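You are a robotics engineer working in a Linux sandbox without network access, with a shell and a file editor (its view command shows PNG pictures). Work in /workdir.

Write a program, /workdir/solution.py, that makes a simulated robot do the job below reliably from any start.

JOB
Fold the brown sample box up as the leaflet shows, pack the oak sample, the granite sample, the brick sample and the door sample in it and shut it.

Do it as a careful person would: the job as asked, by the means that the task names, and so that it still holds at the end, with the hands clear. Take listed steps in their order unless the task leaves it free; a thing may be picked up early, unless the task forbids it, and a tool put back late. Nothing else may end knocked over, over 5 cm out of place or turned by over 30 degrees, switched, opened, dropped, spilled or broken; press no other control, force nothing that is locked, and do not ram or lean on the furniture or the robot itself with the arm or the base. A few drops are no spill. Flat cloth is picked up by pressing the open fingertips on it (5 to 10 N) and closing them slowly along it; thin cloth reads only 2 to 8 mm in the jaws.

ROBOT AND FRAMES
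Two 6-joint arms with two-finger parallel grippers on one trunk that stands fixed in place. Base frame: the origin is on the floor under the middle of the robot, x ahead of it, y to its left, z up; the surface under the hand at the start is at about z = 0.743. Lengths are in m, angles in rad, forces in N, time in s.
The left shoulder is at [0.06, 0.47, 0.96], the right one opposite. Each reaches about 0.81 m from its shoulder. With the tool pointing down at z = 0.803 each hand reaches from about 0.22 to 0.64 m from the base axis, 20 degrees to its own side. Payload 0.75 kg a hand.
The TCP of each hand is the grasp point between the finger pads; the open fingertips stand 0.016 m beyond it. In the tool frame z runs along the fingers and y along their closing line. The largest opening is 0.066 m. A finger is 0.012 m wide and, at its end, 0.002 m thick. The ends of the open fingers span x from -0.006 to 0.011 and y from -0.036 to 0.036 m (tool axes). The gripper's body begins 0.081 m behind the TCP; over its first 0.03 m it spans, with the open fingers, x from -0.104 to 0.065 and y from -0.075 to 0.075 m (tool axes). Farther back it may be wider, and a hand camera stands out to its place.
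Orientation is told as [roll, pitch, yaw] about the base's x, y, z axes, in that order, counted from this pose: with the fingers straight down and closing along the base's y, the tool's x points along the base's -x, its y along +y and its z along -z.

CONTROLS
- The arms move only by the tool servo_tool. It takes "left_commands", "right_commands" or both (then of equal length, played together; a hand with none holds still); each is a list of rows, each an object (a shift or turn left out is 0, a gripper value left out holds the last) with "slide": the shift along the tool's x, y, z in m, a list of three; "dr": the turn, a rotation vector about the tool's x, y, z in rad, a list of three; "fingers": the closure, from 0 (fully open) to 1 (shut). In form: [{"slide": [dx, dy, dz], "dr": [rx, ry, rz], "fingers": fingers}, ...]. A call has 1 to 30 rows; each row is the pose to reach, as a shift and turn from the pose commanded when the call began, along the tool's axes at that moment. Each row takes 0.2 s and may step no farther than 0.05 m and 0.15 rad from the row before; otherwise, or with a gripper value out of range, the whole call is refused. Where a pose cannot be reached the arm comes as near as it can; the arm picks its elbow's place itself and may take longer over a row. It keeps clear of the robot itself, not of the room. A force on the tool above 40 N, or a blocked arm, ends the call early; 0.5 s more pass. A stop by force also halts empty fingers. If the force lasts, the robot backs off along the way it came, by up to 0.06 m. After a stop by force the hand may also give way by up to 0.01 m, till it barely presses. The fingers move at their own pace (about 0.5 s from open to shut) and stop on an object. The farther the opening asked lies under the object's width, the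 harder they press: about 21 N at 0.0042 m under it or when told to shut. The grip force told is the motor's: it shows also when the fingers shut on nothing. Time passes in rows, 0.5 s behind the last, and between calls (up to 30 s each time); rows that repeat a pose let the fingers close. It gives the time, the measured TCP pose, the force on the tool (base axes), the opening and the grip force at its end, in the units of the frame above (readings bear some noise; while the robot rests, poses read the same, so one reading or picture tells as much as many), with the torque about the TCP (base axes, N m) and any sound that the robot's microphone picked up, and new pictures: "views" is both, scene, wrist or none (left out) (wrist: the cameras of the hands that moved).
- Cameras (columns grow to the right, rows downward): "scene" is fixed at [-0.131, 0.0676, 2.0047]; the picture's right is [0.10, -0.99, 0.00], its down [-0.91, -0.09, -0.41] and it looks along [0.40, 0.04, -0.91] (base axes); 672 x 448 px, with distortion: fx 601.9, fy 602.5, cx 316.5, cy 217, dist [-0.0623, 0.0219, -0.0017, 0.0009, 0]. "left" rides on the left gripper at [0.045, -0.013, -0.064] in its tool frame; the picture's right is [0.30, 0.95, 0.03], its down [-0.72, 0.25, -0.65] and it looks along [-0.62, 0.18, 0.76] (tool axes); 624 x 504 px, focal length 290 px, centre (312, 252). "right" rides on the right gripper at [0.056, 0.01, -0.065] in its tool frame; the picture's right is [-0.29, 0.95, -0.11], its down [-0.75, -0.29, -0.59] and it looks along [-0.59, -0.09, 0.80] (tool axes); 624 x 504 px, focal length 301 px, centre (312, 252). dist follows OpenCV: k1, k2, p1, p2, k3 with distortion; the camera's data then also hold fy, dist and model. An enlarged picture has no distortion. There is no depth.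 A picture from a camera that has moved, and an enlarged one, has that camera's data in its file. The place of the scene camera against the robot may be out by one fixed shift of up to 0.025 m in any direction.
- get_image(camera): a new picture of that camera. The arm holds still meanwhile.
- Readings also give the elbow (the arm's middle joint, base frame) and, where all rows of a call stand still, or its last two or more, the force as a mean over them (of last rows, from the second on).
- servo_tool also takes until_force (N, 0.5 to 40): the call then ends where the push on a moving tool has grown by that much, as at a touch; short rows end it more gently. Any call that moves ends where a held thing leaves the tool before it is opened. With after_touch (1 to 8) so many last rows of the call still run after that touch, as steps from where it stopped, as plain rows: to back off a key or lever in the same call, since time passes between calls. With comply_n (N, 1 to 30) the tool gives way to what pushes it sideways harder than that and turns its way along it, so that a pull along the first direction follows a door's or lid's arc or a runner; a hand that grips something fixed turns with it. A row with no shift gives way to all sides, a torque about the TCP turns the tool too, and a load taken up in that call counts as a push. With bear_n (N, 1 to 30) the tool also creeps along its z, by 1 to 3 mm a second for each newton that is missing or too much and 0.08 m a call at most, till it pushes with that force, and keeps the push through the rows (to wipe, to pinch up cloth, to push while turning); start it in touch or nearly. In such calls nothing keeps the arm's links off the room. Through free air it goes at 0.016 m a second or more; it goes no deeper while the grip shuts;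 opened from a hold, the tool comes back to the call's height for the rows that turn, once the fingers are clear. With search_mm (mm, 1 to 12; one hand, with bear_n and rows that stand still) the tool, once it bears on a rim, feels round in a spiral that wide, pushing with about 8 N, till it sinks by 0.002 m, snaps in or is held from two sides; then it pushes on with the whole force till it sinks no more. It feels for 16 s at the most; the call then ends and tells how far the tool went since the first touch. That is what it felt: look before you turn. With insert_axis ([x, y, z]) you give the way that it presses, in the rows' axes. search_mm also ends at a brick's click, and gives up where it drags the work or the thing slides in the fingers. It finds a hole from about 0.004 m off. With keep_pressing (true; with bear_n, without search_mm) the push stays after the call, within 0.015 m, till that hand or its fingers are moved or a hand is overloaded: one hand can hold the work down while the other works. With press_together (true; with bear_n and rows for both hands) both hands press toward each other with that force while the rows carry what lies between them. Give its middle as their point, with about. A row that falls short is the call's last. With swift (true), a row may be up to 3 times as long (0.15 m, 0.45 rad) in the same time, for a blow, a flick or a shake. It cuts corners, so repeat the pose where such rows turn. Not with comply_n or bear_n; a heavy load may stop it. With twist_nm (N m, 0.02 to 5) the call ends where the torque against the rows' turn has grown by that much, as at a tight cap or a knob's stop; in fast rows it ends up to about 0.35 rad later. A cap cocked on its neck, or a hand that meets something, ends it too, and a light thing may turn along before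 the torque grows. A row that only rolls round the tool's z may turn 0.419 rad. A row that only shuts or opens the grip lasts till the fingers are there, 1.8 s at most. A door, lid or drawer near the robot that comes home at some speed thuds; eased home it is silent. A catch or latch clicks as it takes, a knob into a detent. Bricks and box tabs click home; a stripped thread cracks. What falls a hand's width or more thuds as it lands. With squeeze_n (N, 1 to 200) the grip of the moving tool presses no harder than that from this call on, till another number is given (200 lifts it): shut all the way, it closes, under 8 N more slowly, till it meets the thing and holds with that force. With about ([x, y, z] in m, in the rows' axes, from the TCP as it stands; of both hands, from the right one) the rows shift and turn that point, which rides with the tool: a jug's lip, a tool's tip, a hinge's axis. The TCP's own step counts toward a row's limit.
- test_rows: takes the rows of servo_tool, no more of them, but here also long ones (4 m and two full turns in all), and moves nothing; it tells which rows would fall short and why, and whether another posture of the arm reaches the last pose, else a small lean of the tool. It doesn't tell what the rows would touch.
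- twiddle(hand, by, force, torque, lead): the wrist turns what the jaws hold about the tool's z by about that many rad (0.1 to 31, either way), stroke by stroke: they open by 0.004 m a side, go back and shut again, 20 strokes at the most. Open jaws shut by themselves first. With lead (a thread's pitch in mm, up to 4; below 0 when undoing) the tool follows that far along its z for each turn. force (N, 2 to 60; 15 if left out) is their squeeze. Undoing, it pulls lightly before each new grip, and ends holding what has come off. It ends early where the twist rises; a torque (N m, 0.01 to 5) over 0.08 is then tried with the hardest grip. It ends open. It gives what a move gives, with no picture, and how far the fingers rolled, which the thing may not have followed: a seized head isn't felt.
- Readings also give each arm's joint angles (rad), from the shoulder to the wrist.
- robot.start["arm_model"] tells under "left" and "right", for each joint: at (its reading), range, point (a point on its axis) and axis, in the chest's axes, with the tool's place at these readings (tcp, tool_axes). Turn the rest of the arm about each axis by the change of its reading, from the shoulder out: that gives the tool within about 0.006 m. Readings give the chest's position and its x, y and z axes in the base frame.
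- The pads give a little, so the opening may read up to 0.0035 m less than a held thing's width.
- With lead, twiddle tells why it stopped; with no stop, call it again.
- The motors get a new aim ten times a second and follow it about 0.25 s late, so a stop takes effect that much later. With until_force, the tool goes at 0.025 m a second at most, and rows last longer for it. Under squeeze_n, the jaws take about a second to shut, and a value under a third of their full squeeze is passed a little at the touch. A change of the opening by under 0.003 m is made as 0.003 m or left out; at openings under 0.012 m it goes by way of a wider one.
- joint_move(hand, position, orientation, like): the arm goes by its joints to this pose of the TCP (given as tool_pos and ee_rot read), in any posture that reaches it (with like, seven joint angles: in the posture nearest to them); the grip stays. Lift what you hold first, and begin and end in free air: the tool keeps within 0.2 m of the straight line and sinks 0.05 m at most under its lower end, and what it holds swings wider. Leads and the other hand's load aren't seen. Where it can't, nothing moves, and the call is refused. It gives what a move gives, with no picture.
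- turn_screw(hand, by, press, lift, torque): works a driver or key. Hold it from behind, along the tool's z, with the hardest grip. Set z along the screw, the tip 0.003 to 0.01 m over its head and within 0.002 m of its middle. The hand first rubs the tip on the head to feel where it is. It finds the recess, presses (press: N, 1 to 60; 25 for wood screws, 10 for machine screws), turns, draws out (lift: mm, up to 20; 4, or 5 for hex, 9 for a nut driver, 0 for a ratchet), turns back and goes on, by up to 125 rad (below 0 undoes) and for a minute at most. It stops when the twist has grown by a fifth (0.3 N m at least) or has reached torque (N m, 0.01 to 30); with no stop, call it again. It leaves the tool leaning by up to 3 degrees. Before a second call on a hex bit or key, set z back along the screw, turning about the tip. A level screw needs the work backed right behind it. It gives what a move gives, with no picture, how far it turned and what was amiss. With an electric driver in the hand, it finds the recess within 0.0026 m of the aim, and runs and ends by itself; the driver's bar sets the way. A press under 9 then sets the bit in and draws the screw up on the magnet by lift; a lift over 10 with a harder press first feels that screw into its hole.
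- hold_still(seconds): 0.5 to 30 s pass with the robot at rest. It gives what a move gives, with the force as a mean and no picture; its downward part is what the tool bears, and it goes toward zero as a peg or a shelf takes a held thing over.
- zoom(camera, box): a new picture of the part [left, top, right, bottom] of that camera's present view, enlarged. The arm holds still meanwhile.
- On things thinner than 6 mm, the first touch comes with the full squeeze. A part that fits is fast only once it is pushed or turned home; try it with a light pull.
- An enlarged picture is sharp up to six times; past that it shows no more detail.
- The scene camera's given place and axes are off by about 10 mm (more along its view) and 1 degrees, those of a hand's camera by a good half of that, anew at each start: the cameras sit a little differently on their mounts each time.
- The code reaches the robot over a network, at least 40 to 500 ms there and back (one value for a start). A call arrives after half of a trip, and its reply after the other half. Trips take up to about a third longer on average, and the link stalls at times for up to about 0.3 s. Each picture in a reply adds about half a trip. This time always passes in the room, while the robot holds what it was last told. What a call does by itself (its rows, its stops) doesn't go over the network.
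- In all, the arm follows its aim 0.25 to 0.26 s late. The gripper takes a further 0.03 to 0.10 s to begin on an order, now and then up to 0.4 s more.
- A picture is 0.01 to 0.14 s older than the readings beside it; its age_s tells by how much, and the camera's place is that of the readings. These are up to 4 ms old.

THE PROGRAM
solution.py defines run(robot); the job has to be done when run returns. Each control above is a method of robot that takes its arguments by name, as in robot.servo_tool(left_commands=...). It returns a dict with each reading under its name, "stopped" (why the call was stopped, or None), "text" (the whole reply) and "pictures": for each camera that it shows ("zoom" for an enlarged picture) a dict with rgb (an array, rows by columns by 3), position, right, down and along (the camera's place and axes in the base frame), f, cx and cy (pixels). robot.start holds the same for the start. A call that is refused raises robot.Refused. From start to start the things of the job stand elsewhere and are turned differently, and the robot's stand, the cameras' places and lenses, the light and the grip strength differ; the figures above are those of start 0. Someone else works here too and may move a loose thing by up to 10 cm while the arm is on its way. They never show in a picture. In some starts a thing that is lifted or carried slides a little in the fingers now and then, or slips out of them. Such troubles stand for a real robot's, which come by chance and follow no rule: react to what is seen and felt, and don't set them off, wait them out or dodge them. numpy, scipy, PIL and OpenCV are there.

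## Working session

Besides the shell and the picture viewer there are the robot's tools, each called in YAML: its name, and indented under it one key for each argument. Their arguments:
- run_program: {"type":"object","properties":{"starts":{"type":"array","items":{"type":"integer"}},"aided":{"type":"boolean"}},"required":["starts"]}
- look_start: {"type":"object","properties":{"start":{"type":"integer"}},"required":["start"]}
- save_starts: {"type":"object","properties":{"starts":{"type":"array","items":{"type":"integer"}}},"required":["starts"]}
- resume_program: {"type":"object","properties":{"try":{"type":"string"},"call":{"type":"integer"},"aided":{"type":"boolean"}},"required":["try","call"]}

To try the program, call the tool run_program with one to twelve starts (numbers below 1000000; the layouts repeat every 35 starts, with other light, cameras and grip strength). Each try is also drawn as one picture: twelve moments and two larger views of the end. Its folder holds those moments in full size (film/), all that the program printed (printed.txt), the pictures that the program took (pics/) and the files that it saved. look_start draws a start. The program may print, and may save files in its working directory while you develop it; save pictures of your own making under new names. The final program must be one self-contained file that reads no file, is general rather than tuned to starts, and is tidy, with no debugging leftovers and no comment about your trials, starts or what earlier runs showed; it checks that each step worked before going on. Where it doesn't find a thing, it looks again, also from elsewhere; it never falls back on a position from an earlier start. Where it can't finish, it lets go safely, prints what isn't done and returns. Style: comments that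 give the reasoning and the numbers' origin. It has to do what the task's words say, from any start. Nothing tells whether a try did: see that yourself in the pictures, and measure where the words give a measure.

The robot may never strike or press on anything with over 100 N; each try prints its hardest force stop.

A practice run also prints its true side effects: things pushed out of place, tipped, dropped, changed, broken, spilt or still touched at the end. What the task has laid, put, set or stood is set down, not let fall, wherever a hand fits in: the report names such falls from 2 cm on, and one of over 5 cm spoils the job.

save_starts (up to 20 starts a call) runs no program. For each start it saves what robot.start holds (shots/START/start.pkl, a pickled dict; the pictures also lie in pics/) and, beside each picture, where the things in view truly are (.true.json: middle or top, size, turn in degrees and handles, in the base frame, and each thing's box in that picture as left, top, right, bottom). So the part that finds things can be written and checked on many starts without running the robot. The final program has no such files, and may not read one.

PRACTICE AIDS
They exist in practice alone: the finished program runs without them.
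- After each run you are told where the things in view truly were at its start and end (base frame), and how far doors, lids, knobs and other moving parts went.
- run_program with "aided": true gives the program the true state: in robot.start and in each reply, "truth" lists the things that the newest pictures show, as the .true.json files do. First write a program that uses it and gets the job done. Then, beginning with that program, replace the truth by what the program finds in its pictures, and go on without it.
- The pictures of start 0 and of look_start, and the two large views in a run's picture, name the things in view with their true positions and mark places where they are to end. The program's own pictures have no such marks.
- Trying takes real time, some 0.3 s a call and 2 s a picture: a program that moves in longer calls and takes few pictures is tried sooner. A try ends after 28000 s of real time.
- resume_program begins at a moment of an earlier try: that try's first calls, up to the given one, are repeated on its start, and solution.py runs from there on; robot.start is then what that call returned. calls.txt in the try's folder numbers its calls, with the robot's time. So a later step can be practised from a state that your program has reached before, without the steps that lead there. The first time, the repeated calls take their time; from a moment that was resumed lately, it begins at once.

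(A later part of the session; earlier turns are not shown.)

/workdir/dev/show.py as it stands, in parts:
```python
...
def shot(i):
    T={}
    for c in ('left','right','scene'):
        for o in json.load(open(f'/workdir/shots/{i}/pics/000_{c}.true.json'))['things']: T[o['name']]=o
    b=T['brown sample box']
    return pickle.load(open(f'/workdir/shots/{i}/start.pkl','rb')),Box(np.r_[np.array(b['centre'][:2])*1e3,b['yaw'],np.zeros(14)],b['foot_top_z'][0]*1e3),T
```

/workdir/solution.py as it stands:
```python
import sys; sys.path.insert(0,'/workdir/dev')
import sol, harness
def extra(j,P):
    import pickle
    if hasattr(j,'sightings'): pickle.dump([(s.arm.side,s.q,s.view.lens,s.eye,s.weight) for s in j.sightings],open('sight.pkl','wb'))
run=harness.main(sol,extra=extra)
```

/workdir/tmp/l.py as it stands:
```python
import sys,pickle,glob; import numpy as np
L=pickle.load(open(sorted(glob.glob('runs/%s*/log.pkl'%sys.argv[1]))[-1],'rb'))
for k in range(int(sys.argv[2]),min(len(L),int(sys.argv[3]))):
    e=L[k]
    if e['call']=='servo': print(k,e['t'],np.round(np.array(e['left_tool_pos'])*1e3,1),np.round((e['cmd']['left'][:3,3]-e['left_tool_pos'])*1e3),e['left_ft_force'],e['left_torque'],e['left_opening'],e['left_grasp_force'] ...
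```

```bash
cd /workdir && cat dev/harness.py dev/fake.py dev/l.py dev/show.py mont.py last.sh; ls runs | tail -8; ls runs/061*
```

```text
"""Development wrapper: logs calls, truth and states; resumes from saved states."""
import sys, pickle, glob, time, traceback, functools, copy
import numpy as np
np.set_printoptions(precision=1,suppress=True,linewidth=220)
P=None
def _proxy(): return P
SHORT={'front wall':'fw','wall top':'wt','inner wall':'iw','back wall':'bw','lid':'l','tuck':'lf','far side':'rs','near side':'ls','far front ear':'rfe','near front ear':'lfe','far back ear':'rbe','near back ear':'lbe','far wing':'rlw','near wing':'llw'}
class Proxy:
    def __init__(s,robot): s.r=robot; s.start=robot.start; s.n=0; s.log=[]; s.truth={}; s.ang={}; s.last=robot.start; s.fmax=0; s.txt=open('log.txt','w'); s.states=[]; s.meas=[]; s.depth=0
    def __reduce__(s): return _proxy,()
    def say(s,*a): a=[{k:round(v) for k,v in x.items() if abs(v)>1} if isinstance(x,dict) else x for x in a]; print(s.n,'%.0fs'%s.last['t'],' '*s.depth,*a,file=s.txt,flush=True)
    def __getattr__(s,name):
        if name.startswith('__'): raise AttributeError(name)
        f=getattr(s.r,name)
        if name=='Refused': return f
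        def call(**kw):
            try: r=f(**kw)
            except s.r.Refused as e: s.say('REFUSED',name,str(e)[:200]); raise
            s.n+=1
            if 'left_tool_pos' in r: s.last=r; s.fmax=max(s.fmax,np.linalg.norm(r['left_ft_force']))
            e={k:v for k,v in r.items() if k!='pictures'}; e['call']=name; e['n']=s.n; e['pictures']={c:{k:v for k,v in p.items() if k!='rgb'} for c,p in r.get('pictures',{}).items()}
            for c,p in r.get('pictures',{}).items(): p['id']=(s.n,c)
            if hasattr(s,'job'): e['at']=s.job.left.aim(); e['st']={h:(a.command.copy(),a.q.copy(),a.drift.copy(),kw.get(h+'_commands',[None])[-1],len(kw.get(h+'_commands',[]))) for h in ('left','right') for a in [getattr(s.job,h)]}
            s.log.append(e)
            for o in r.get('truth') or []:
                s.truth[o['name']]=o
                if 'now' in o: s.ang[''.join(w[0] for w in o['name'].split()[3:])]=o['now']
            if r.get('stopped'): s.say('STOP',r['stopped'][:110])
            for l in r['text'].split('\n'):
                if 'heard' in l or 'reach' in l: s.say('!',l[:170])
            return r
        return call
def fmt(a):
    if isinstance(a,(float,np.floating)): return '%.1f'%a
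    if isinstance(a,np.ndarray) and a.shape==(4,4): return str(a[:3,3].round())
    if hasattr(a,'values') and not callable(a.values): return str(a.values[:6])
    if callable(a): return ''
    if isinstance(a,(tuple,list)): return ' '.join(map(fmt,a))
    return str(a)[:40]
def state(job):
    b=job.box; T=P.truth.get('brown sample box'); L=P.__dict__.setdefault('shown',{}); o=[]
    for n,k in SHORT.items():
        v=(b[n],P.ang.get(k,np.nan))
        if max(abs(np.nan_to_num(np.subtract(v,L.get(n,(0,0))))))>2: L[n]=np.nan_to_num(v); o.append('%s=%.0f/%.0f'%(k,*v))
    return ' '.join(['%.0f %.0f %.1f'%tuple(b.values[:3])]+(['(d%.0f,%.0f,%.0f t%s)'%(*(b.values[:3]-[T['centre'][0]*1e3,T['centre'][1]*1e3,T['yaw']]),T.get('tilt'))] if T else [])+o).replace('/nan','')
def instrument(M):
    def traced(cls,name,after=None,before=True):
        f=getattr(cls,name,None)
        if f is None: return
        @functools.wraps(f)
        def g(*a,**k):
            if before: P.say(name,fmt([getattr(x,'side',x) for x in a[1:]])); P.depth+=1
            try: r=f(*a,**k)
            except M.Setback as e:
                if not hasattr(e,'told'): e.told=1; P.say('SETBACK in',name,str(e)[:100])
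                raise
            finally: P.depth-=before
            if after: after(r,*a)
            return r
        setattr(cls,name,g)
    def looked(r,job,*a): P.say('look',state(job),'n%d %.2f F%.0f'%(P.fit.points,P.fit.share,P.fmax)); P.fmax=0; keep()
    def measured(r,views,box,*a): P.fit=r; P.meas.append(dict(n=P.n,views=[(v.lens,v.eye,np.packbits(v.clear>0)) for v in views],box=(box.values.copy(),box.z),args=a,out=r.thing.values.copy(),ang=dict(P.ang),truth=dict(P.truth)))
    for n in [n for c in M.Job.__mro__[:-2] for n,f in vars(c).items() if callable(f) and n[0]!='_' and n not in ('steps','pinch','flap_focus','lean_share','work')]+['slide_to']: traced(M.Job,n)
    traced(M.Job,'look',looked,False); traced(M,'measure',measured,False)
    traced(M.Job,'hover',lambda r,job,*a:r is not None and (r.share<.6 or abs(r.thing.values-job.box.values)[:3].max()>2) and P.say('hover',(r.thing.values-job.box.values)[:3],r.points,'%.2f'%r.share),False)
    traced(M.Room,'choose',lambda r,*a:P.say('choose',r[0].round(),*r[1],'lee %.0f'%r[2]),False)
    traced(M,'sighting_of',lambda r,*a:r or P.say('no sighting'),False)
    traced(M,'find_leaflet',lambda r,*a:P.say('leaflet',fmt(r)),False)
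def keep():
    j=copy.copy(P.job)
    for k in ('sightings','scene_view'): j.__dict__.pop(k,None)
    P.states.append((P.n,P.last['t'],np.array(P.last['left_tool_pos']),P.step,pickle.dumps(j),dict(P.ang)))
def main(M,until=99,extra=None,step=None):
    instrument(M)
    def run(robot):
        global P; P=Proxy(robot); P.step=0; t0=time.time()
        if robot.start['t']<.5: P.job=M.Job(P)
        else:
            for f in sorted(glob.glob('/workdir/runs/*/states.pkl'))[::-1]:
                m=[s for s in pickle.load(open(f,'rb')) if abs(robot.start['t']-s[1])<1.5 and abs(s[2]-robot.start['left_tool_pos']).max()<.002]
                if m: P.n,_,_,P.step,j,P.ang=m[-1]; P.job=pickle.loads(j); break
        if step is not None: P.step=step
        try:
            for P.step,f in list(enumerate(P.job.steps()))[P.step:until]:
                if P.n: keep()
                P.job.attempt(f) if hasattr(P.job,'attempt') else f()
            P.step=max(P.step,min(until,len(P.job.steps()))); keep()
            if extra: extra(P.job,P)
            P.say('DONE',state(P.job))
        except Exception: P.say('FAILED',[(f.name,f.lineno) for f in traceback.extract_tb(sys.exc_info()[2]) if f.name!='g'][-5:],repr(sys.exc_info()[1])[:300])
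        finally:
            P.say('real %.0fs cpu %.0fs'%(time.time()-t0,time.process_time()))
            for n in ('log','states','meas'): pickle.dump(getattr(P,n),open(n+'.pkl','wb'))
    return run
"""An ideal robot with crude pictures; the box does just what the program expects."""
from show import *; import sol, harness, os
class Fake:
    class Refused(Exception): pass
    def __init__(s,i):
        s.start,s.B,s.T=shot(i); s.arms={h:Arm(s,h) for h in SHOULDER}; s.C={h:a.read()@shift(-16*Z) for h,a in s.arms.items()}; s.o=dict(left=66,right=66); s.t=0
    def reply(s):
        r=dict(t=s.t,stopped=None,text='',pictures={})
        for h,C in s.C.items():
            if hasattr(harness.P,'job'): C=chain(h,getattr(harness.P.job,h).q)[0]@shift(-16*Z)
            r.update({h+'_tool_pos':C[:3,3]/1e3,h+'_ee_rot':Rotation.from_matrix(C[:3,:3]@HAND_DOWN).as_euler('xyz'),h+'_opening':s.o[h]/1e3,h+'_ft_force':[0,0,0],h+'_torque':[0,0,0],h+'_grasp_force':0})
        return r
    def servo_tool(s,**k):
        for h in SHOULDER:
            last=np.zeros(6); rows=k.get(h+'_commands',[]); assert len(rows)<=30
            for r in rows:
                v=np.r_[r['slide'],r['dr']]; assert norm(v[:3]-last[:3])<.05 and (Rotation.from_rotvec(v[3:])*Rotation.from_rotvec(last[3:]).inv()).magnitude()<.15; last=v; s.t+=.2
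                if 'fingers' in r: s.o[h]=max(2,66*(1-r['fingers']))
            s.C[h]=s.C[h]@nudge(last*[1e3,1e3,1e3,1,1,1])
        s.t+=.7; return s.reply()
    def joint_move(s,**k): return s.reply()
    def hold_still(s,**k): return s.reply()
    def get_image(s,camera):
        r=s.reply(); p=dict(s.start['pictures'][camera]); j=harness.P.job
        if camera!='scene':
            a=getattr(j,camera); v=View(p,chain(camera,a.q)[0]@a.mount); im=np.zeros((504,624,3),np.uint8)+np.uint8([70,90,110]); b=j.box if harness.P.step else s.B
            S=[moved(b.pose,x) for x in b.solids()]
            for x in sorted(S,key=lambda x:x[:,2].mean()): cv2.fillConvexPoly(im,cv2.convexHull((v.pixels(x)*8).astype(np.int32)),(np.array([160,120,75])*(.6+.4*abs(x[1,2]-x[0,2])/3)).tolist(),8,3)
            p['rgb']=im
        r['pictures']={camera:p}; return r
if __name__=='__main__':
    os.makedirs('/workdir/tmp/fake',exist_ok=True); os.chdir('/workdir/tmp/fake'); run=harness.main(sol)
    for i in sys.argv[1:]: run(Fake(int(i))); print(open('log.txt').read())
from show import *
L=pickle.load(open(sorted(glob.glob('runs/%s*/log.pkl'%sys.argv[1]))[0],'rb'))
import harness
J=pickle.loads(pickle.load(open(sorted(glob.glob('runs/%s*/states.pkl'%sys.argv[1]))[0],'rb'))[-1][4]); a=J.left
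for e in L:
    if int(sys.argv[2])<=e['n']<=int(sys.argv[3]) and e['call']=='servo_tool':
        a.reply=e; T=a.at(); print(e['n'],e['t'],'at',T[:3,3]-J.box.z*Z,'err',T[:3,3]-e['at'][:3,3],np.degrees(Rotation.from_matrix(T[:3,:3]@e['at'][:3,:3].T).as_rotvec()),'F',e['left_ft_force'],e['left_torque'],'o%.1f g%.0f'%(e['left_opening']*1e3,e['left_grasp_force']))
import sys; sys.path[:0]=['/workdir/dev','/workdir']
from sol import *; import pickle, json, glob, time
from mont import mont
np.set_printoptions(precision=1,suppress=True,linewidth=220)
def draw(view,*things,ev=False):
    im=np.clip(view.rgb[...,::-1]*1.3,0,255).astype(np.uint8).copy()
    if ev: im=np.dstack([(127+127*view.evidence).astype(np.uint8)]*3)
    im[view.clear==0]=im[view.clear==0]//2+np.uint8([40,0,40])
    for t,col in zip(things,[(0,255,0),(0,0,255),(255,255,0),(0,255,255)]*9):
        for u in view.pixels(moved(t.pose,Outline(view,t,4).points(t))):
            if abs(u).max()<5000: cv2.circle(im,(int(round(u[0]*8)),int(round(u[1]*8))),10,col,-1,cv2.LINE_AA,3)
    return im
def shot(i):
    T={}
    for c in ('left','right','scene'):
        for o in json.load(open(f'/workdir/shots/{i}/pics/000_{c}.true.json'))['things']: T[o['name']]=o
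    b=T['brown sample box']
    return pickle.load(open(f'/workdir/shots/{i}/start.pkl','rb')),Box(np.r_[np.array(b['centre'][:2])*1e3,b['yaw'],np.zeros(14)],b['foot_top_z'][0]*1e3),T
import sys, cv2, numpy as np
def mont(files,out,cols=2,w=None):
    ims=[cv2.imread(f) if isinstance(f,str) else f for f in files]
    W=w or max(i.shape[1] for i in ims)
    ims=[cv2.resize(i,(W,int(i.shape[0]*W/i.shape[1])),interpolation=cv2.INTER_AREA) for i in ims]
    H=max(i.shape[0] for i in ims)
    o=[]
    for i,f in zip(ims,files):
        c=np.zeros((H,W,3),np.uint8); c[:i.shape[0]]=i
        if isinstance(f,str): cv2.putText(c,f.split('/')[-1][:-4],(3,14),0,0.5,(0,255,255),1)
        o.append(c)
    while len(o)%cols: o.append(np.zeros((H,W,3),np.uint8))
    cv2.imwrite(out,np.vstack([np.hstack(o[k:k+cols]) for k in range(0,len(o),cols)]))
if __name__=='__main__':
    mont(sys.argv[4:],sys.argv[1],int(sys.argv[2]),int(sys.argv[3]))
R=$(ls -d runs/* | tail -1); python3 mont.py tmp/a.png ${1:-4} ${2:-400} $(ls $R/pics/*${3}.png | grep -v /000_)
058_start11
059_start11
060_start1
060_start11
060_start5
061_start1
061_start11
061_start5
runs/061_start1:
calls.txt
film
film.png
log.pkl
log.txt
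meas.pkl
pics
printed.txt
solution.py
states.pkl

runs/061_start11:
calls.txt
film
film.png
log.pkl
log.txt
meas.pkl
pics
printed.txt
solution.py
states.pkl

runs/061_start5:
calls.txt
film
film.png
log.pkl
log.txt
meas.pkl
pics
printed.txt
solution.py
states.pkl
```

```bash
cd /workdir && for s in 1 11 5; do echo == $s; cat runs/061_start$s/log.txt | cut -c1-170; done; cat dev/bot1.py | head -90
```

```text
== 1
44 122s  FAILED [('run', 86), ('survey', 960), ('touch_blank', 953)] Setback('the box was not felt where it was seen')
44 122s  real 69s cpu 7s
== 11
18 37s  no sighting
22 47s  no sighting
40 96s  leaflet [689.  260.  -12.3] 3.0
49 125s  no sighting
56 149s  fold_flap far side 83 91
56 149s   pry_up far side
56 149s    choose [404. 141.   1.] 8 1 lee 17
70 173s    tilt {'rs': 7} [8.1, -5.4, 16.5] 61.199999999999996
72 175s    tilt {} [5.9, -4.6, 16.1] 51.3
74 176s    tilt {} [5.4, -7.6, 13.3] 51.0
76 178s    tilt {} [-6.5, 1.2, 20.1] 51.3
78 179s    tilt {} [-6.8, 4.7, 26.1] 50.5
85 195s   look 406 136 0.7 (d-4,5,1 t0) rs=4/0 n174 0.96 F27
85 195s   pry_up far side
85 195s    choose [406. 136.   1.] 8 1 lee 14
99 223s    tilt {'rs': 7} [8.1, -4.8, 14.5] 62.1
101 225s    tilt {} [4.5, -4.2, 17.9] 51.9
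103 226s    tilt {} [4.5, -5.3, 16.5] 51.6
105 228s    tilt {} [-6.6, 1.0, 21.7] 51.9
107 229s    tilt {} [-3.6, 3.1, 20.2] 51.0
114 245s   look 409 133 0.7 (d-5,4,1 t0) n177 0.96 F24
114 245s   pry_up far side
114 245s    choose [409. 133.   1.] 8 1 lee 11
127 270s    tilt {} [6.3, -2.3, 17.3] 51.6
129 272s    tilt {} [9.1, -5.7, 14.4] 51.0
131 274s    tilt {} [5.6, -4.3, 16.3] 51.0
133 275s    tilt {} [-4.7, 1.1, 20.7] 51.3
135 276s    tilt {} [-7.7, 5.2, 24.6] 50.5
142 292s   look 407 134 0.8 (d-3,5,1 t0) rs=1/0 n181 0.98 F26
142 292s   pry_up far side
142 292s    choose [407. 134.   1.] 8 1 lee 13
156 319s    tilt {'rs': 8} [8.7, -4.5, 16.5] 58.9
158 320s    tilt {'rs': 2} [5.2, -4.8, 17.7] 52.5
160 322s    tilt {'rs': 2} [4.4, -4.4, 17.2] 52.2
162 323s    tilt {'rs': 2} [-7.3, 0.5, 22.4] 52.5
164 325s    tilt {'rs': 2} [-5.4, 4.0, 23.6] 51.6
171 341s   look 405 132 0.6 (d-4,3,1 t0) fw=-3/0 rs=5/2 n174 0.96 F25
171 341s   pry_up far side
171 341s    choose [405. 132.   1.] 8 1 lee 13
185 367s    tilt {'rs': 8} [9.4, -5.9, 15.4] 54.5
187 368s    tilt {'rs': 17} [7.7, -5.8, 15.7] 53.900000000000006
189 370s    tilt {'rs': 27} [5.7, -4.3, 17.0] 53.6
191 371s    tilt {'rs': 8} [-6.6, 2.1, 22.5] 51.6
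193 373s    tilt {'rs': 8} [-8.0, 6.1, 25.9] 51.0
200 388s   look 403 135 0.9 (d-2,6,1 t0) rs=10/8 n179 0.98 F28
200 388s   pry_up far side
200 388s    choose [403. 135.   1.] 8 1 lee 16
213 414s    tilt {'rs': 16} [8.5, -6.2, 14.5] 54.199999999999996
215 416s    tilt {'rs': 25} [7.6, -6.0, 14.7] 53.400000000000006
217 417s    tilt {'rs': 35} [2.2, -3.2, 19.9] 53.1
219 419s    tilt {'rs': 30} [-4.5, 1.1, 19.6] 52.8
221 420s    tilt {'rs': 17} [-7.5, 5.8, 25.2] 51.3
229 437s   look 401 135 1.0 (d-1,5,0 t0) rs=19/17 n177 0.98 F27
229 437s  fold_flap near side 83 91
229 437s   pry_up near side
229 437s    choose [440. 140.   1.] 0 1 lee 23
229 437s    slide_to [440. 140.   1.]
238 452s    look 429 128 1.3 (d-2,8,0 t0) fw=0/0 rs=17/17 n394 0.94 F24
238 452s    choose [429. 128.   1.] 0 1 lee 13
250 476s    tilt {'ls': 8, 'rs': 17} [-6.8, 8.7, 28.3] 58.0
252 477s    tilt {'ls': 18, 'rs': 17} [-8.9, 11.4, 31.2] 57.7
254 478s    tilt {'ls': 29, 'rs': 17} [-10.2, 14.2, 33.7] 57.1
256 480s    tilt {'ls': 38, 'rs': 17} [-10.4, 15.2, 34.9] 55.7
257 482s    STOP stopped in row 3 (left hand): the force on the tool passed its limit at 40 N (the readings are from after the 
257 482s    SETBACK in pry_up stopped in row 3 (left hand): the force on the tool passed its limit at 40 N (the readings are from 
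257 482s  FAILED [('run', 86), ('fold_flap', 1181), ('pry_up', 1100), ('follow', 260), ('play', 279)] Setback('stopped in row 3 (left hand): the force on the tool passed 
257 482s  real 377s cpu 23s
== 5
19 36s  no sighting
33 75s  no sighting
41 95s  leaflet [517. 373.  17.] 1.5
57 148s  fold_flap far side 83 91
57 148s   pry_up far side
57 148s    choose [277. 369.  14.] 0 1 lee 21
71 170s    tilt {'rs': 8, '': 82} [5.6, -1.0, 14.4] 61.9
73 172s    tilt {'rs': 1, '': 82} [0.9, -1.8, 17.1] 51.8
75 173s    tilt {'rs': 1, '': 82} [-7.8, -0.2, 21.0] 52.1
77 175s    tilt {'rs': 1, '': 82} [-4.5, 3.0, 30.0] 50.4
79 177s    tilt {'rs': 1, '': 82} [-1.0, 2.1, 30.7] 49.4
87 196s   look 276 370 13.2 (d5,-3,-1 t0) n201 0.95 F31
87 196s   pry_up far side
87 196s    choose [276. 370.  13.] 0 1 lee 19
89 202s    hover [ 0.9 -1.5  0. ] 44 0.51
98 217s    tilt {'rs': 9, '': 82} [7.4, -1.6, 13.7] 61.0
100 219s    tilt {'rs': 3, '': 82} [2.9, -2.7, 14.7] 52.3
102 221s    tilt {'rs': 3, '': 82} [-4.3, 0.8, 19.0] 52.3
104 222s    tilt {'rs': 3, '': 82} [-2.9, 3.6, 29.4] 50.4
106 224s    tilt {'rs': 3, '': 82} [0.7, 1.8, 30.5] 49.9
114 242s   look 271 370 13.0 (d5,-4,-1 t0) rs=2/3 n205 0.97 F31
114 242s   pry_up far side
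114 242s    choose [271. 370.  13.] 0 1 lee 16
116 249s    hover [ 0.6 -1.1 -0. ] 39 0.46
127 266s    tilt {'rs': 10, '': 82} [3.3, 0.0, 10.3] 54.5
129 268s    tilt {'rs': 19, '': 82} [4.0, -3.3, 14.8] 54.0
131 269s    tilt {'rs': 28, '': 82} [-1.6, 2.1, 16.9] 54.0
133 271s    tilt {'rs': 36, '': 82} [2.2, 3.9, 28.7] 53.5
135 272s    tilt {'rs': 46, '': 82} [1.4, 2.6, 33.3] 53.0
143 291s   look 267 371 12.6 (d5,-4,-0 t0) rs=19/20 n167 0.81 F33
143 291s   bend far side 149.1
143 291s    choose [267. 371.  13.] -16 1 lee 15
145 299s    hover [ 0.4 -2.1  0. ] 23 0.34
161 345s   look 243 377 9.6 (d12,-0,-0 t0) rs=85/77 rfe=2/-1 n139 0.76 F5
161 345s  fold_flap near side 83 91
161 345s   pry_up near side
161 345s    choose [395. 280.  24.] 0 -1 lee 11
161 345s    slide_to [395. 280.  24.]
172 375s    look 393 279 22.8 (d3,-5,-1 t0) bw=-3/-0 l=3/0 rs=81/81 n256 0.76 F13
172 375s    choose [393. 279.  23.] 0 -1 lee 12
183 397s    tilt {'rs': 81, 'rbe': -1, 'rfe': -1, 'ls': 8, '': 82} [-5.8, 6.8, 29.5] 58.8
185 399s    tilt {'rs': 81, 'rbe': -1, 'rfe': -1, 'ls': 19, '': 82} [-7.8, 8.2, 31.5] 58.1
187 401s    tilt {'rs': 81, 'rbe': -1, 'rfe': -1, 'ls': 29, '': 82} [-8.9, 9.6, 33.8] 57.6
189 402s    tilt {'rs': 81, 'rbe': -1, 'rfe': -1, 'ls': 39, '': 82} [-10.0, 10.4, 36.2] 56.599999999999994
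190 404s    STOP stopped in row 3 (left hand): the force on the tool passed its limit at 40 N (the readings are from after the 
190 404s    SETBACK in pry_up stopped in row 3 (left hand): the force on the tool passed its limit at 40 N (the readings are from 
190 404s  FAILED [('run', 86), ('fold_flap', 1181), ('pry_up', 1100), ('follow', 260), ('play', 279)] Setback('stopped in row 3 (left hand): the force on the tool passed 
190 404s  real 319s cpu 22s
from bot0 import *
from vis0 import *
TIP=np.array([0.001,0,0.016])
def sagfric(h,q):
    g=grav(h,q)
    return np.array([0,2.3*g[1],2.1*g[2],0,3*g[4],0])/1e3, np.array([3,4+1.25*abs(g[1]),8.5,3,4,3])/1e3
class Bot1(Bot):
    def __init__(s,robot,cal,name='state'):
        super().__init__(robot); s.cal=cal; s.dir={h:np.zeros(6) for h in SH}; s.trim={h:np.zeros(6) for h in SH}
        f=f'/workdir/tmp/{name}.pkl'
        s.q={h:ik(h,read_pose(s.r,h)) for h in SH}
        if s.r['t']<0.5:
            for h in SH: s.cmd[h]=pose(DOWN,s.cmd[h][:3,3]+[0,0,0.004])
        else:
            import glob
            for f in sorted(glob.glob('/workdir/runs/*/log.pkl'))[::-1]:
                m=[e for e in pickle.load(open(f,'rb')) if -0.01<=s.r['t']-e.get('t',-9)<1.5 and np.abs(np.subtract(e['left_tool_pos'],s.r['left_tool_pos'])).max()<0.005 and e['call']!='start']
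                if m: s.cmd=m[-1]['cmd']; s.q,s.dir,s.trim=m[-1]['st']; break
            else: print('NO STATE')
    def keep(s,r,name):
        import copy
        r=super().keep(r,name)
        if name!='start': s.log[-1]['st']=copy.deepcopy((s.q,s.dir,s.trim))
        return r
    def true(s,h,q): return s.cal[h][1]@fk(h,q+s.cal[h][0])@pose(p=TIP)
    def joints(s,h,T):
        q=ik(h,inv(s.cal[h][1])@T@pose(p=-TIP),s.q[h]+s.cal[h][0]); assert q is not None and (q>LO).all() and (q<HI).all(),(h,T,q)
        return q-s.cal[h][0]
    def at(s,h): return s.true(h,ik(h,read_pose(s.r,h),s.q[h]))
    def aim(s,h): return s.true(h,s.q[h])
    def order(s,h):
        sag,fr=sagfric(h,s.q[h]); return fk(h,s.q[h]-sag+fr*s.dir[h]+s.trim[h])
    def path(s,h,Ts,ff=1):
        out=[]
        for T in Ts:
            q=s.joints(h,T); d=q-s.q[h]; s.dir[h]=np.clip(s.dir[h]+ff*d/0.003,-1,1); s.trim[h]*=np.exp(-np.abs(d)/0.1); s.q[h]=q; out.append(s.order(h))
        return out
    def hop(s,h,T):
        s.q[h]=s.joints(h,T); s.dir[h]*=0; s.trim[h]*=0; return s.jump(h,s.order(h))
    def follow(s,h,Ts,grip=None,ff=1,**kw): return s.play({h:s.path(h,Ts,ff)},{} if grip is None else {h:grip},**kw)
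    def move(s,h,T,step=0.025,turn=0.1,hold=0,**kw): return s.follow(h,line(s.aim(h),T,step,turn)+[T]*hold,**kw)
    def settle(s,h,tol=0.001,n=4):
        for k in range(n):
            e=s.at(h)[:3,3]-s.aim(h)[:3,3]
            if np.linalg.norm(e)<tol: break
            d=s.q[h]-ik(h,read_pose(s.r,h),s.q[h])
            for j in range(6):
                if abs(d[j])<0.0015: continue
                if d[j]*s.dir[h][j]>0.9*abs(d[j]): s.trim[h][j]+=d[j]
                else: s.dir[h][j]=np.sign(d[j]); s.trim[h][j]=0
            s.play({h:[s.order(h)]*2})
        if np.linalg.norm(s.at(h)[:3,3]-s.aim(h)[:3,3])>2*tol: print('settle',k,np.round(1e3*(s.at(h)[:3,3]-s.aim(h)[:3,3]),1))
    def peek(s,p,w=60,tag=''):
        sc=s.scene; u=pix(sc,app(inv(cam_pose(sc)),p)); r=s.zoom('scene',[max(0,u[0]-w),max(0,u[1]-w*2/3),min(672,u[0]+w),min(448,u[1]+w*2/3)]); s.tell(r,tag); return r
    def tell(s,r,tag=''):
        T={o['name'].replace('brown sample box ',''):o for o in r.get('truth',[])}; b=T.get('brown sample box',{})
        A={''.join(w[0] for w in n.split()):o['now'] for n,o in T.items() if 'now' in o}; L=s.__dict__.setdefault('last',{}); D={n:a for n,a in sorted(A.items()) if abs(a-L.get(n,0))>1.5}; L.update(D)
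        print(len(s.log)-1,tag,*np.int32(np.array(b.get('centre',[0]))*1e3),'y%s t%s'%(b.get('yaw'),b.get('tilt')),*['%s=%.0f'%x for x in D.items()],*['F%.0f,%.0f,%.0f o%.1f g%.0f'%(*s.r[h+'_ft_force'],s.r[h+'_opening']*1e3,s.r[h+'_grasp_force']) for h in s.show])
    show=['left']
def tool(p,z=-Z,y=Y):
    z=unit(z); y=unit(y-z*np.dot(y,z)); return pose(np.stack([np.cross(y,z),y,z],1),np.array(p)/1e3)
def about(p,axis,deg):
    R=rot(axis,np.radians(deg)); p=np.array(p)/1e3; return pose(R,p-R@p)
CAL11={'left':(np.array([-9.9,13.5,-5.4,68.2,19.5,18.9])/1e3+np.array([0,-.5*7,1.6*3.6,0,0,0])/1e3,pose(rotv(np.array([4.6,-10.9,-13.7])/1e3),np.array([8.4,1.9,-1.7])/1e3)),
       'right':(np.array([-25,-1.7,-0.5,83,-5,-17.4])/1e3,pose(rot(Z,-0.006),[0,-0.0006,0]))}
B11=pose(np.eye(3),[0.407,0.134,0.731])
def start11(robot):
    b=Bot1(robot,CAL11); b.scene=pickle.load(open('/workdir/shots/11/start.pkl','rb'))['pictures']['scene']; return b,B11
KP=np.array([43,265,227,78,37,10.4])
def push(s,h,F,at=(0,0,0),lock=True):
    """feed a force F (base axes, by the tool on the world) forward"""
    s.F[h]=(np.array(F,float),np.array(at,float))
    if lock: s.dir[h]=np.array([0,1. if F[2]<0 else 0,0,0,0,0]); s.trim[h]*=0
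def order(s,h):
    q=s.q[h]; sag,fr=sagfric(h,q); T,P,A=chain(h,q); F,at=s.F[h]; p=app(T,TIP+at)
    tau=np.array([np.cross(p-P[j],F)@A[j] for j in range(6)])
    return fk(h,q-sag+fr*s.dir[h]+s.trim[h]+tau/KP)
Bot1.push=push; Bot1.order=order; Bot1.F={h:(np.zeros(3),np.zeros(3)) for h in SH}
def angles(r): return {''.join(w[0] for w in o['name'].split()[3:]):o['now'] for o in r['truth'] if 'now' in o}
def tbox(r,z=0.731):
    B=truth_box(r); B[2,3]=z; return B
```

View /workdir/runs/061_start11/film.png

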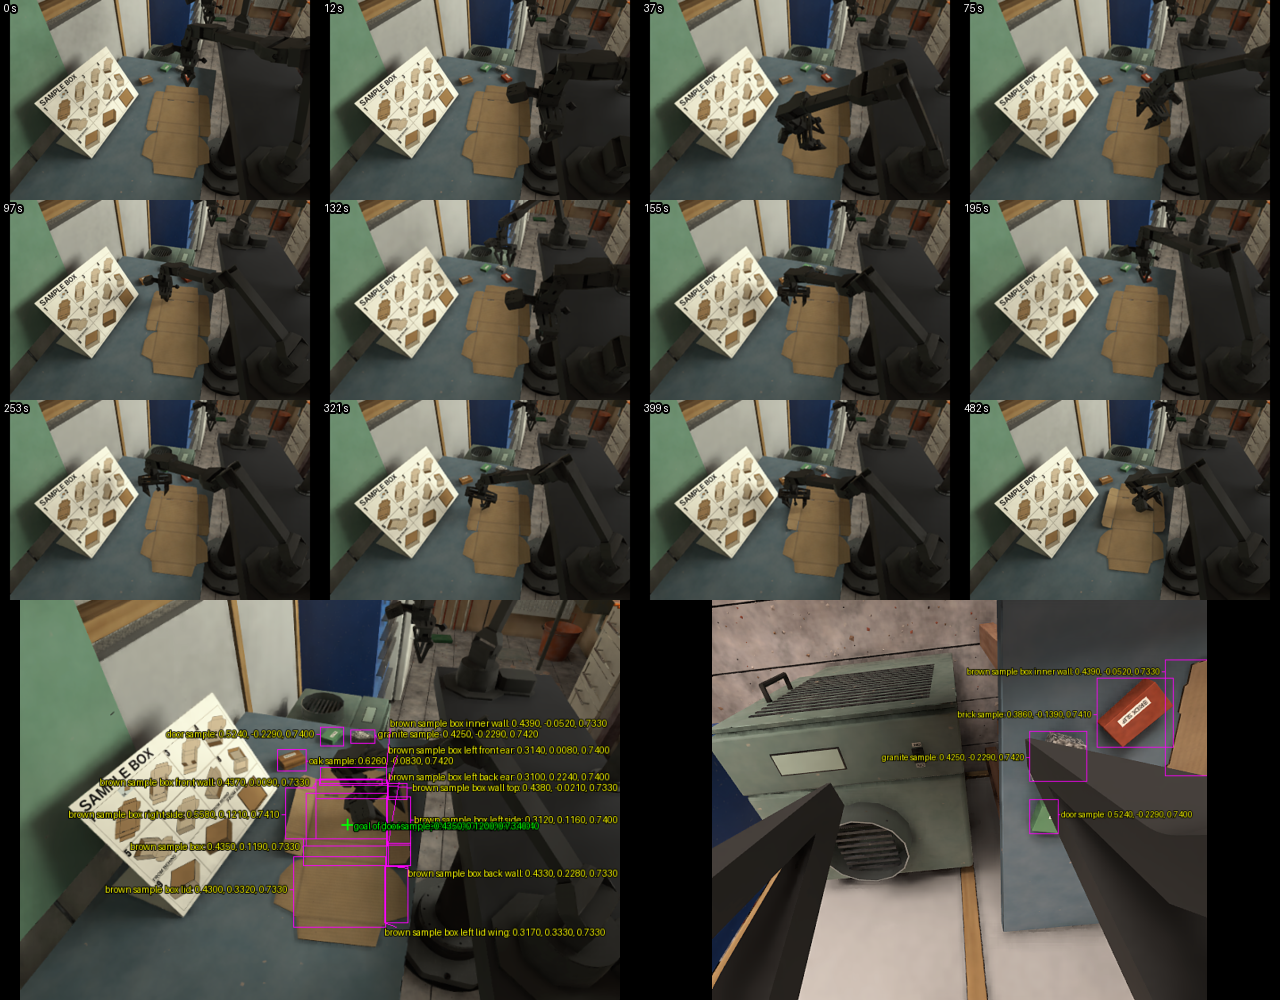

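```bash
cd /workdir && cat > tmp/t.py <<'E'
from show import *
for i in range(20):
    s,B,T=shot(i)
    print(i,B.values[:3].round(),[(n.split()[0],*np.round(np.array(o['centre'][:2])*1e3).astype(int).tolist()) for n,o in T.items() if not n.startswith('brown') and 'centre' in o])
E
./py tmp/t.py; ls runs/002*/pics | head -20; ls tmp | head -80
```

```text
0 [335. 189.  25.] [('oak', 542, -71), ('granite', 396, -39), ('brick', 283, -191), ('door', 421, -134)]
1 [473. 166. -17.] [('oak', 427, -122), ('granite', 522, -228), ('brick', 351, -209), ('door', 569, -80)]
2 [338. 257.  30.] [('oak', 300, -161), ('granite', 318, -41), ('brick', 440, -78), ('door', 558, -108), ('leaflet', 712, 176)]
3 [360. 281. -15.] [('oak', 392, -166), ('granite', 323, -34), ('brick', 256, -119), ('door', 495, 21)]
4 [412. 201. -10.] [('oak', 541, -179), ('granite', 547, -38), ('brick', 334, -68), ('door', 338, -218)]
5 [272. 373.  15.] [('oak', 224, 110), ('granite', 481, 4), ('brick', 347, 22), ('door', 418, 178), ('leaflet', 599, 392)]
6 [388. 204.  12.] [('oak', 331, -30), ('granite', 530, -139), ('brick', 373, -168), ('door', 460, -71)]
7 [439. 310.   7.] [('oak', 417, -60), ('granite', 258, -120), ('brick', 321, -37), ('door', 562, -124)]
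8 [358. 203. -26.] [('oak', 433, -176), ('granite', 426, -64), ('brick', 549, -153), ('door', 259, -125)]
9 [374. 169.  12.] [('oak', 455, -81), ('granite', 353, -97), ('brick', 376, -216), ('door', 602, -145)]
10 [423. 291.   9.] [('oak', 287, 71), ('granite', 424, -6), ('brick', 646, 113), ('door', 538, -31)]
11 [407. 134.   0.] [('oak', 626, -83), ('granite', 425, -229), ('brick', 386, -139), ('door', 524, -229)]
12 [375. 388.  13.] [('oak', 322, 25), ('granite', 509, 95), ('brick', 425, 74), ('door', 504, 0), ('leaflet', 613, 527)]
13 [398. 283. -17.] [('oak', 333, -114), ('granite', 502, 44), ('brick', 421, -4), ('door', 515, -54)]
14 [447. 251. -31.] [('oak', 422, -26), ('granite', 342, -46), ('brick', 534, -6), ('door', 494, -169)]
15 [459. 227.   1.] [('oak', 474, -180), ('granite', 560, -145), ('brick', 231, -124), ('door', 397, -81)]
16 [362. 254.  22.] [('oak', 519, -92), ('granite', 418, -41), ('brick', 307, 14), ('door', 426, -123)]
17 [347. 178.  23.] [('oak', 428, -57), ('granite', 622, -159), ('brick', 317, -82), ('door', 369, -159)]
18 [289. 169.  -8.] [('oak', 448, -122), ('granite', 219, -158), ('brick', 334, -98), ('door', 399, -235), ('leaflet', 635, 166)]
19 [381. 346.   7.] [('oak', 492, -37), ('granite', 504, -137), ('brick', 277, 31), ('door', 375, 27)]
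000_left.json
000_left.png
000_right.json
000_right.png
000_scene.json
000_scene.png
001_zoom.json
001_zoom.png
002_zoom.json
002_zoom.png
003_zoom.json
003_zoom.png
004_zoom.json
004_zoom.png
005_zoom.json
005_zoom.png
006_zoom.json
006_zoom.png
007_zoom.json
007_zoom.png
D.npy
a.png
b.png
cal.py
err.py
fake
j.py
l.py
m0.png
m12.png
m6.png
rect.py
rect0.png
rect1.png
t.py
t1.py
t2.py
t3.py
t4.py
t5.py
top.py
```

```bash
cd /workdir && python3 mont.py tmp/a.png 4 400 runs/002*/pics/00[1-9]_zoom.png runs/002*/pics/01[0-2]_zoom.png 2>/dev/null || python3 mont.py tmp/a.png 4 400 runs/002*/pics/00[1-7]_zoom.png; ls runs | head -5; ls runs/001*/pics; python3 mont.py tmp/b.png 4 480 $(for i in 0 1 2 3 4 5 7 10 12 15 17 18; do echo shots/$i/pics/000_scene.png; done)
```

```text
002_start1
003_start10
004_start11
005_start11
006_start11ls: cannot access 'runs/001*/pics': No such file or directory
```

View /workdir/tmp/b.png

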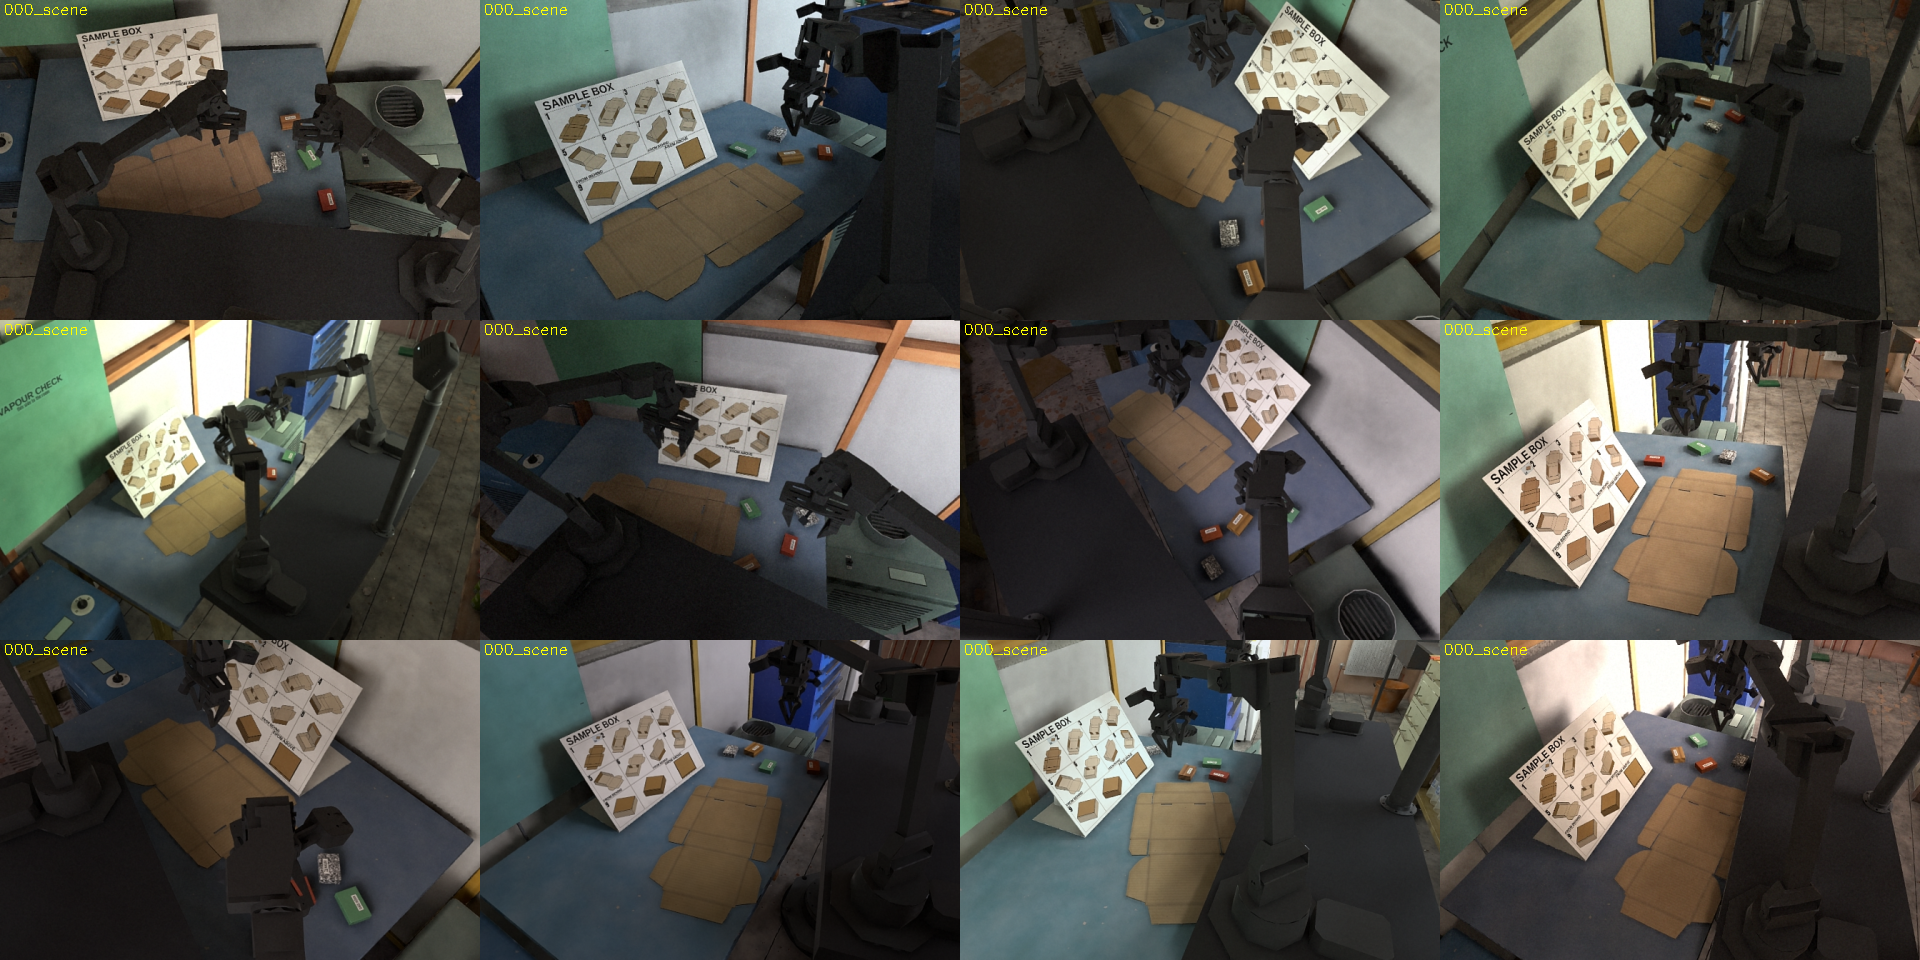

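View /workdir/tmp/a.png

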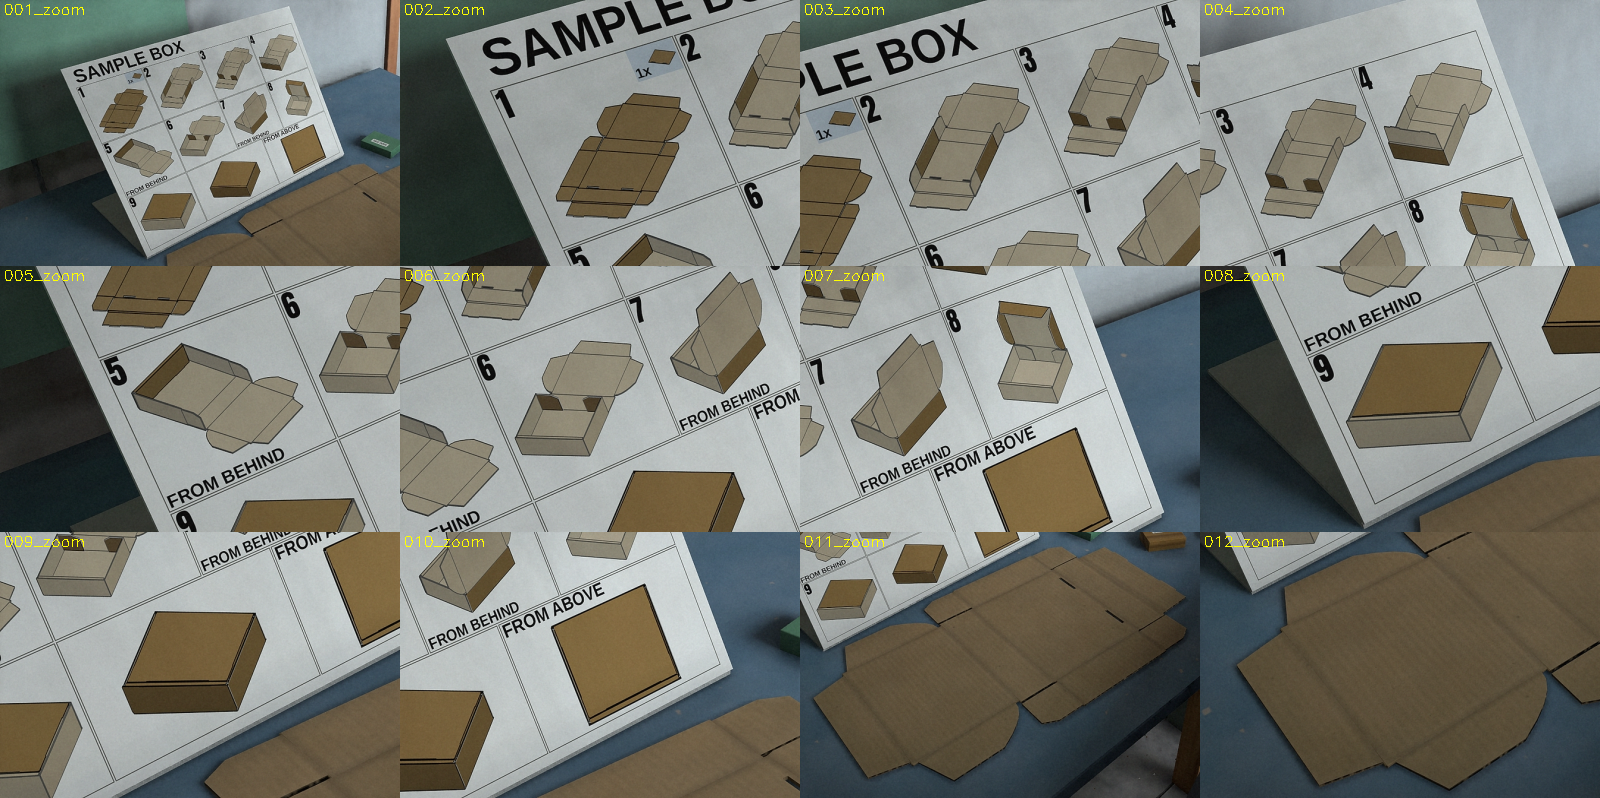

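```bash
cd /workdir && for r in $(grep -l "click" runs/0[345]*/printed.txt); do echo $r; done; for n in 046 047 048 049 050 051 052 053 054 055 056 057 058 059; do echo "== $n"; tail -n +3 runs/${n}*/solution.py | cut -c1-260 | grep -v "^def run\|finally\|try:\|import\|j=Job"; done
```

```text
runs/045_start11/printed.txt
== 046
@main
        b.push(h,[0,0,0]); b.follow(h,[up(b.aim(h),5)]*3,grip=.4); b.move(h,up(b.aim(h),90)); s.see([0,0,0])
        s.ear('lbe'); s.ear('rbe'); s.carry('ls',(.39,.25),0)
        s.lift('rlw'); s.over(140,172)
        s.lift('lf'); s.over(140,180)
== 047
@main
        b.push(h,[0,0,0]); b.follow(h,[up(b.aim(h),5)]*3,grip=.4,squeeze_n=200); b.move(h,up(b.aim(h),90)); s.see([0,0,0])
        s.ear('lbe',fz=14); s.ear('rbe',fz=14); s.carry('ls',(.39,.25),0)
        s.lift('rlw',fz=26); s.over(140,172)
        s.lift('lf',fz=26); s.over(140,180)
== 048
@main
        s.ear('lbe',fz=18); s.see([0,0,0],'',130)
        s.lift2('rlw'); s.pull('rlw'); s.over(140,172)
        s.lift2('lf'); s.pull('lf'); s.over(140,180)
== 049
@main
        s.back()
== 050
@main
    b.move(h,up(b.aim(h),60)); b.hop('right',tool([330,-300,950]))
    for n,p in (('brick',(-42,35)),('granite',(42,35)),('door',(42,-29)),('oak',(-42,-29))):
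        transit(b,h,tool([380,200,900]),s.z+.15)
        if n=='oak':
            o=s.sample(n); R=rot(Z,d2r(o['yaw'])); T=lambda c,R:tool([*c,s.z*1e3+6],R@[.6,0,-.8],R@Y); A=T(np.array(o['centre'][:2])*1e3,R); B=T([360,-10],R); r='right'
            transit(b,r,up(A,40),s.z+.12); b.move(r,A,step=.008); b.settle(r,.002); b.follow(r,[A]*4,grip=1); transit(b,r,up(B,20),s.z+.12); b.move(r,B,step=.005); b.follow(r,[B]*3,grip=0); b.move(r,up(B,100))
        else: s.shift('right',n,(.36,-.01),0)
        transit(b,'right',tool([330,-250,900]),s.z+.15)
        o=s.sample(n); ya=(o['yaw']+90)%180-90; A=tool([*np.array(o['centre'][:2])*1e3,s.z*1e3+7],-Z,rot(Z,d2r(ya))@Y); B=s.B@tool([*p,10])
        b.follow(h,[b.aim(h)],grip=0); transit(b,h,up(A,40),s.z+.12); b.move(h,A,step=.008); b.settle(h,.002); b.follow(h,[A]*4,grip=1); w=b.r['left_opening']
        transit(b,h,up(B,65),s.z+.12); b.settle(h,.0015); b.move(h,B,step=.008); b.follow(h,[B]*3,grip=1-(w+.006)/.066); b.move(h,up(B,100),step=.01); print(n,w,s.sample(n).get('size'))
    s.see([0,0,0],'packed',100)
== 051
@main
    for n,p in (('granite',(42,35)),):
        o=s.sample(n); ya=(o['yaw']+90)%180-90; A=tool([*np.array(o['centre'][:2])*1e3,s.z*1e3+7],-Z,rot(Z,d2r(ya))@Y); B=s.B@tool([*p,10])
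        b.follow(h,[b.aim(h)],grip=0); transit(b,h,up(A,40),s.z+.12); b.move(h,A,step=.008); b.settle(h,.002); b.follow(h,[A]*4,grip=1); w=b.r['left_opening']
        transit(b,h,up(B,65),s.z+.12); b.settle(h,.0015); b.move(h,B,step=.008); b.follow(h,[B]*3,grip=1-(w+.006)/.066); b.move(h,up(B,100),step=.01); print(n,w,s.sample(n).get('size'))
    s.see([0,0,0],'packed',100); s.shut()
== 052
@main
    s.see([-.09,.2,0]); s.grab('llw'); s.over2(166); s.grab('lf'); s.over2(176)
    s.back(); s.pack(); s.see([0,0,0],'packed',100); s.shut()
== 053
@main
    s.see([0,.28,0]); H=hinge(s.B,s.ang,'lf'); T=inv(H)@b.aim(h); s.held=H,dict(lean=0,flip=np.sign(T[0,1])),33,[0,.28,0],0; s.over(112,112)
    s.see([-.09,.2,0]); s.grab('llw'); s.over2(168)
    s.back(); s.pack(); s.see([0,.12,.05],'packed',130); s.shut2()
== 054
@main
    b.peek(app(s.B,[.092,.07,.056]),12); b.peek(app(s.B,[-.092,.07,.056]),12)
    H=hinge(s.B,s.ang,'bw'); print(s.st(H,dict(flip=1)))
== 055
@main
    H=hinge(s.B,s.ang,'bw'); r='right'
    R=tool([370,20,800],[.35,.85,-.4],[-.85,.35,0]); b.hop(r,up(R,20)); b.move(r,R)
    def T(bw,A,a,w,d):
        c=pol(55.1,bw)+pol(153.5,A,1.5); return ht(H,c+pol(-d,max(a,A)),a,w/2)
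    for A in (127,129,131,133,136):
        b.move(h,T(91,A,110,66,30),step=.003,turn=.04); p=b.pic(r); print(A,b.r['left_ft_force'],angles(p))
    c=p['pictures'][r]
    for x in (.09,-.09):
        u=pix(c,app(inv(b.at(r)@pose(p=-TIP)@inv(read_pose(b.r,r))@cam_pose(c)),app(s.B,[x,.06,.056]))); b.zoom(r,[u[0]-45,u[1]-36,u[0]+45,u[1]+36])
== 056
@main
    s.shut2(late=True)
== 057
@main
    s.shut2(late=True)
== 058
@main
    s.shut2(d1=16,d2=33,late=True)
== 059
@main
    s.shut2(d1=32,d2=32,late=True)
```

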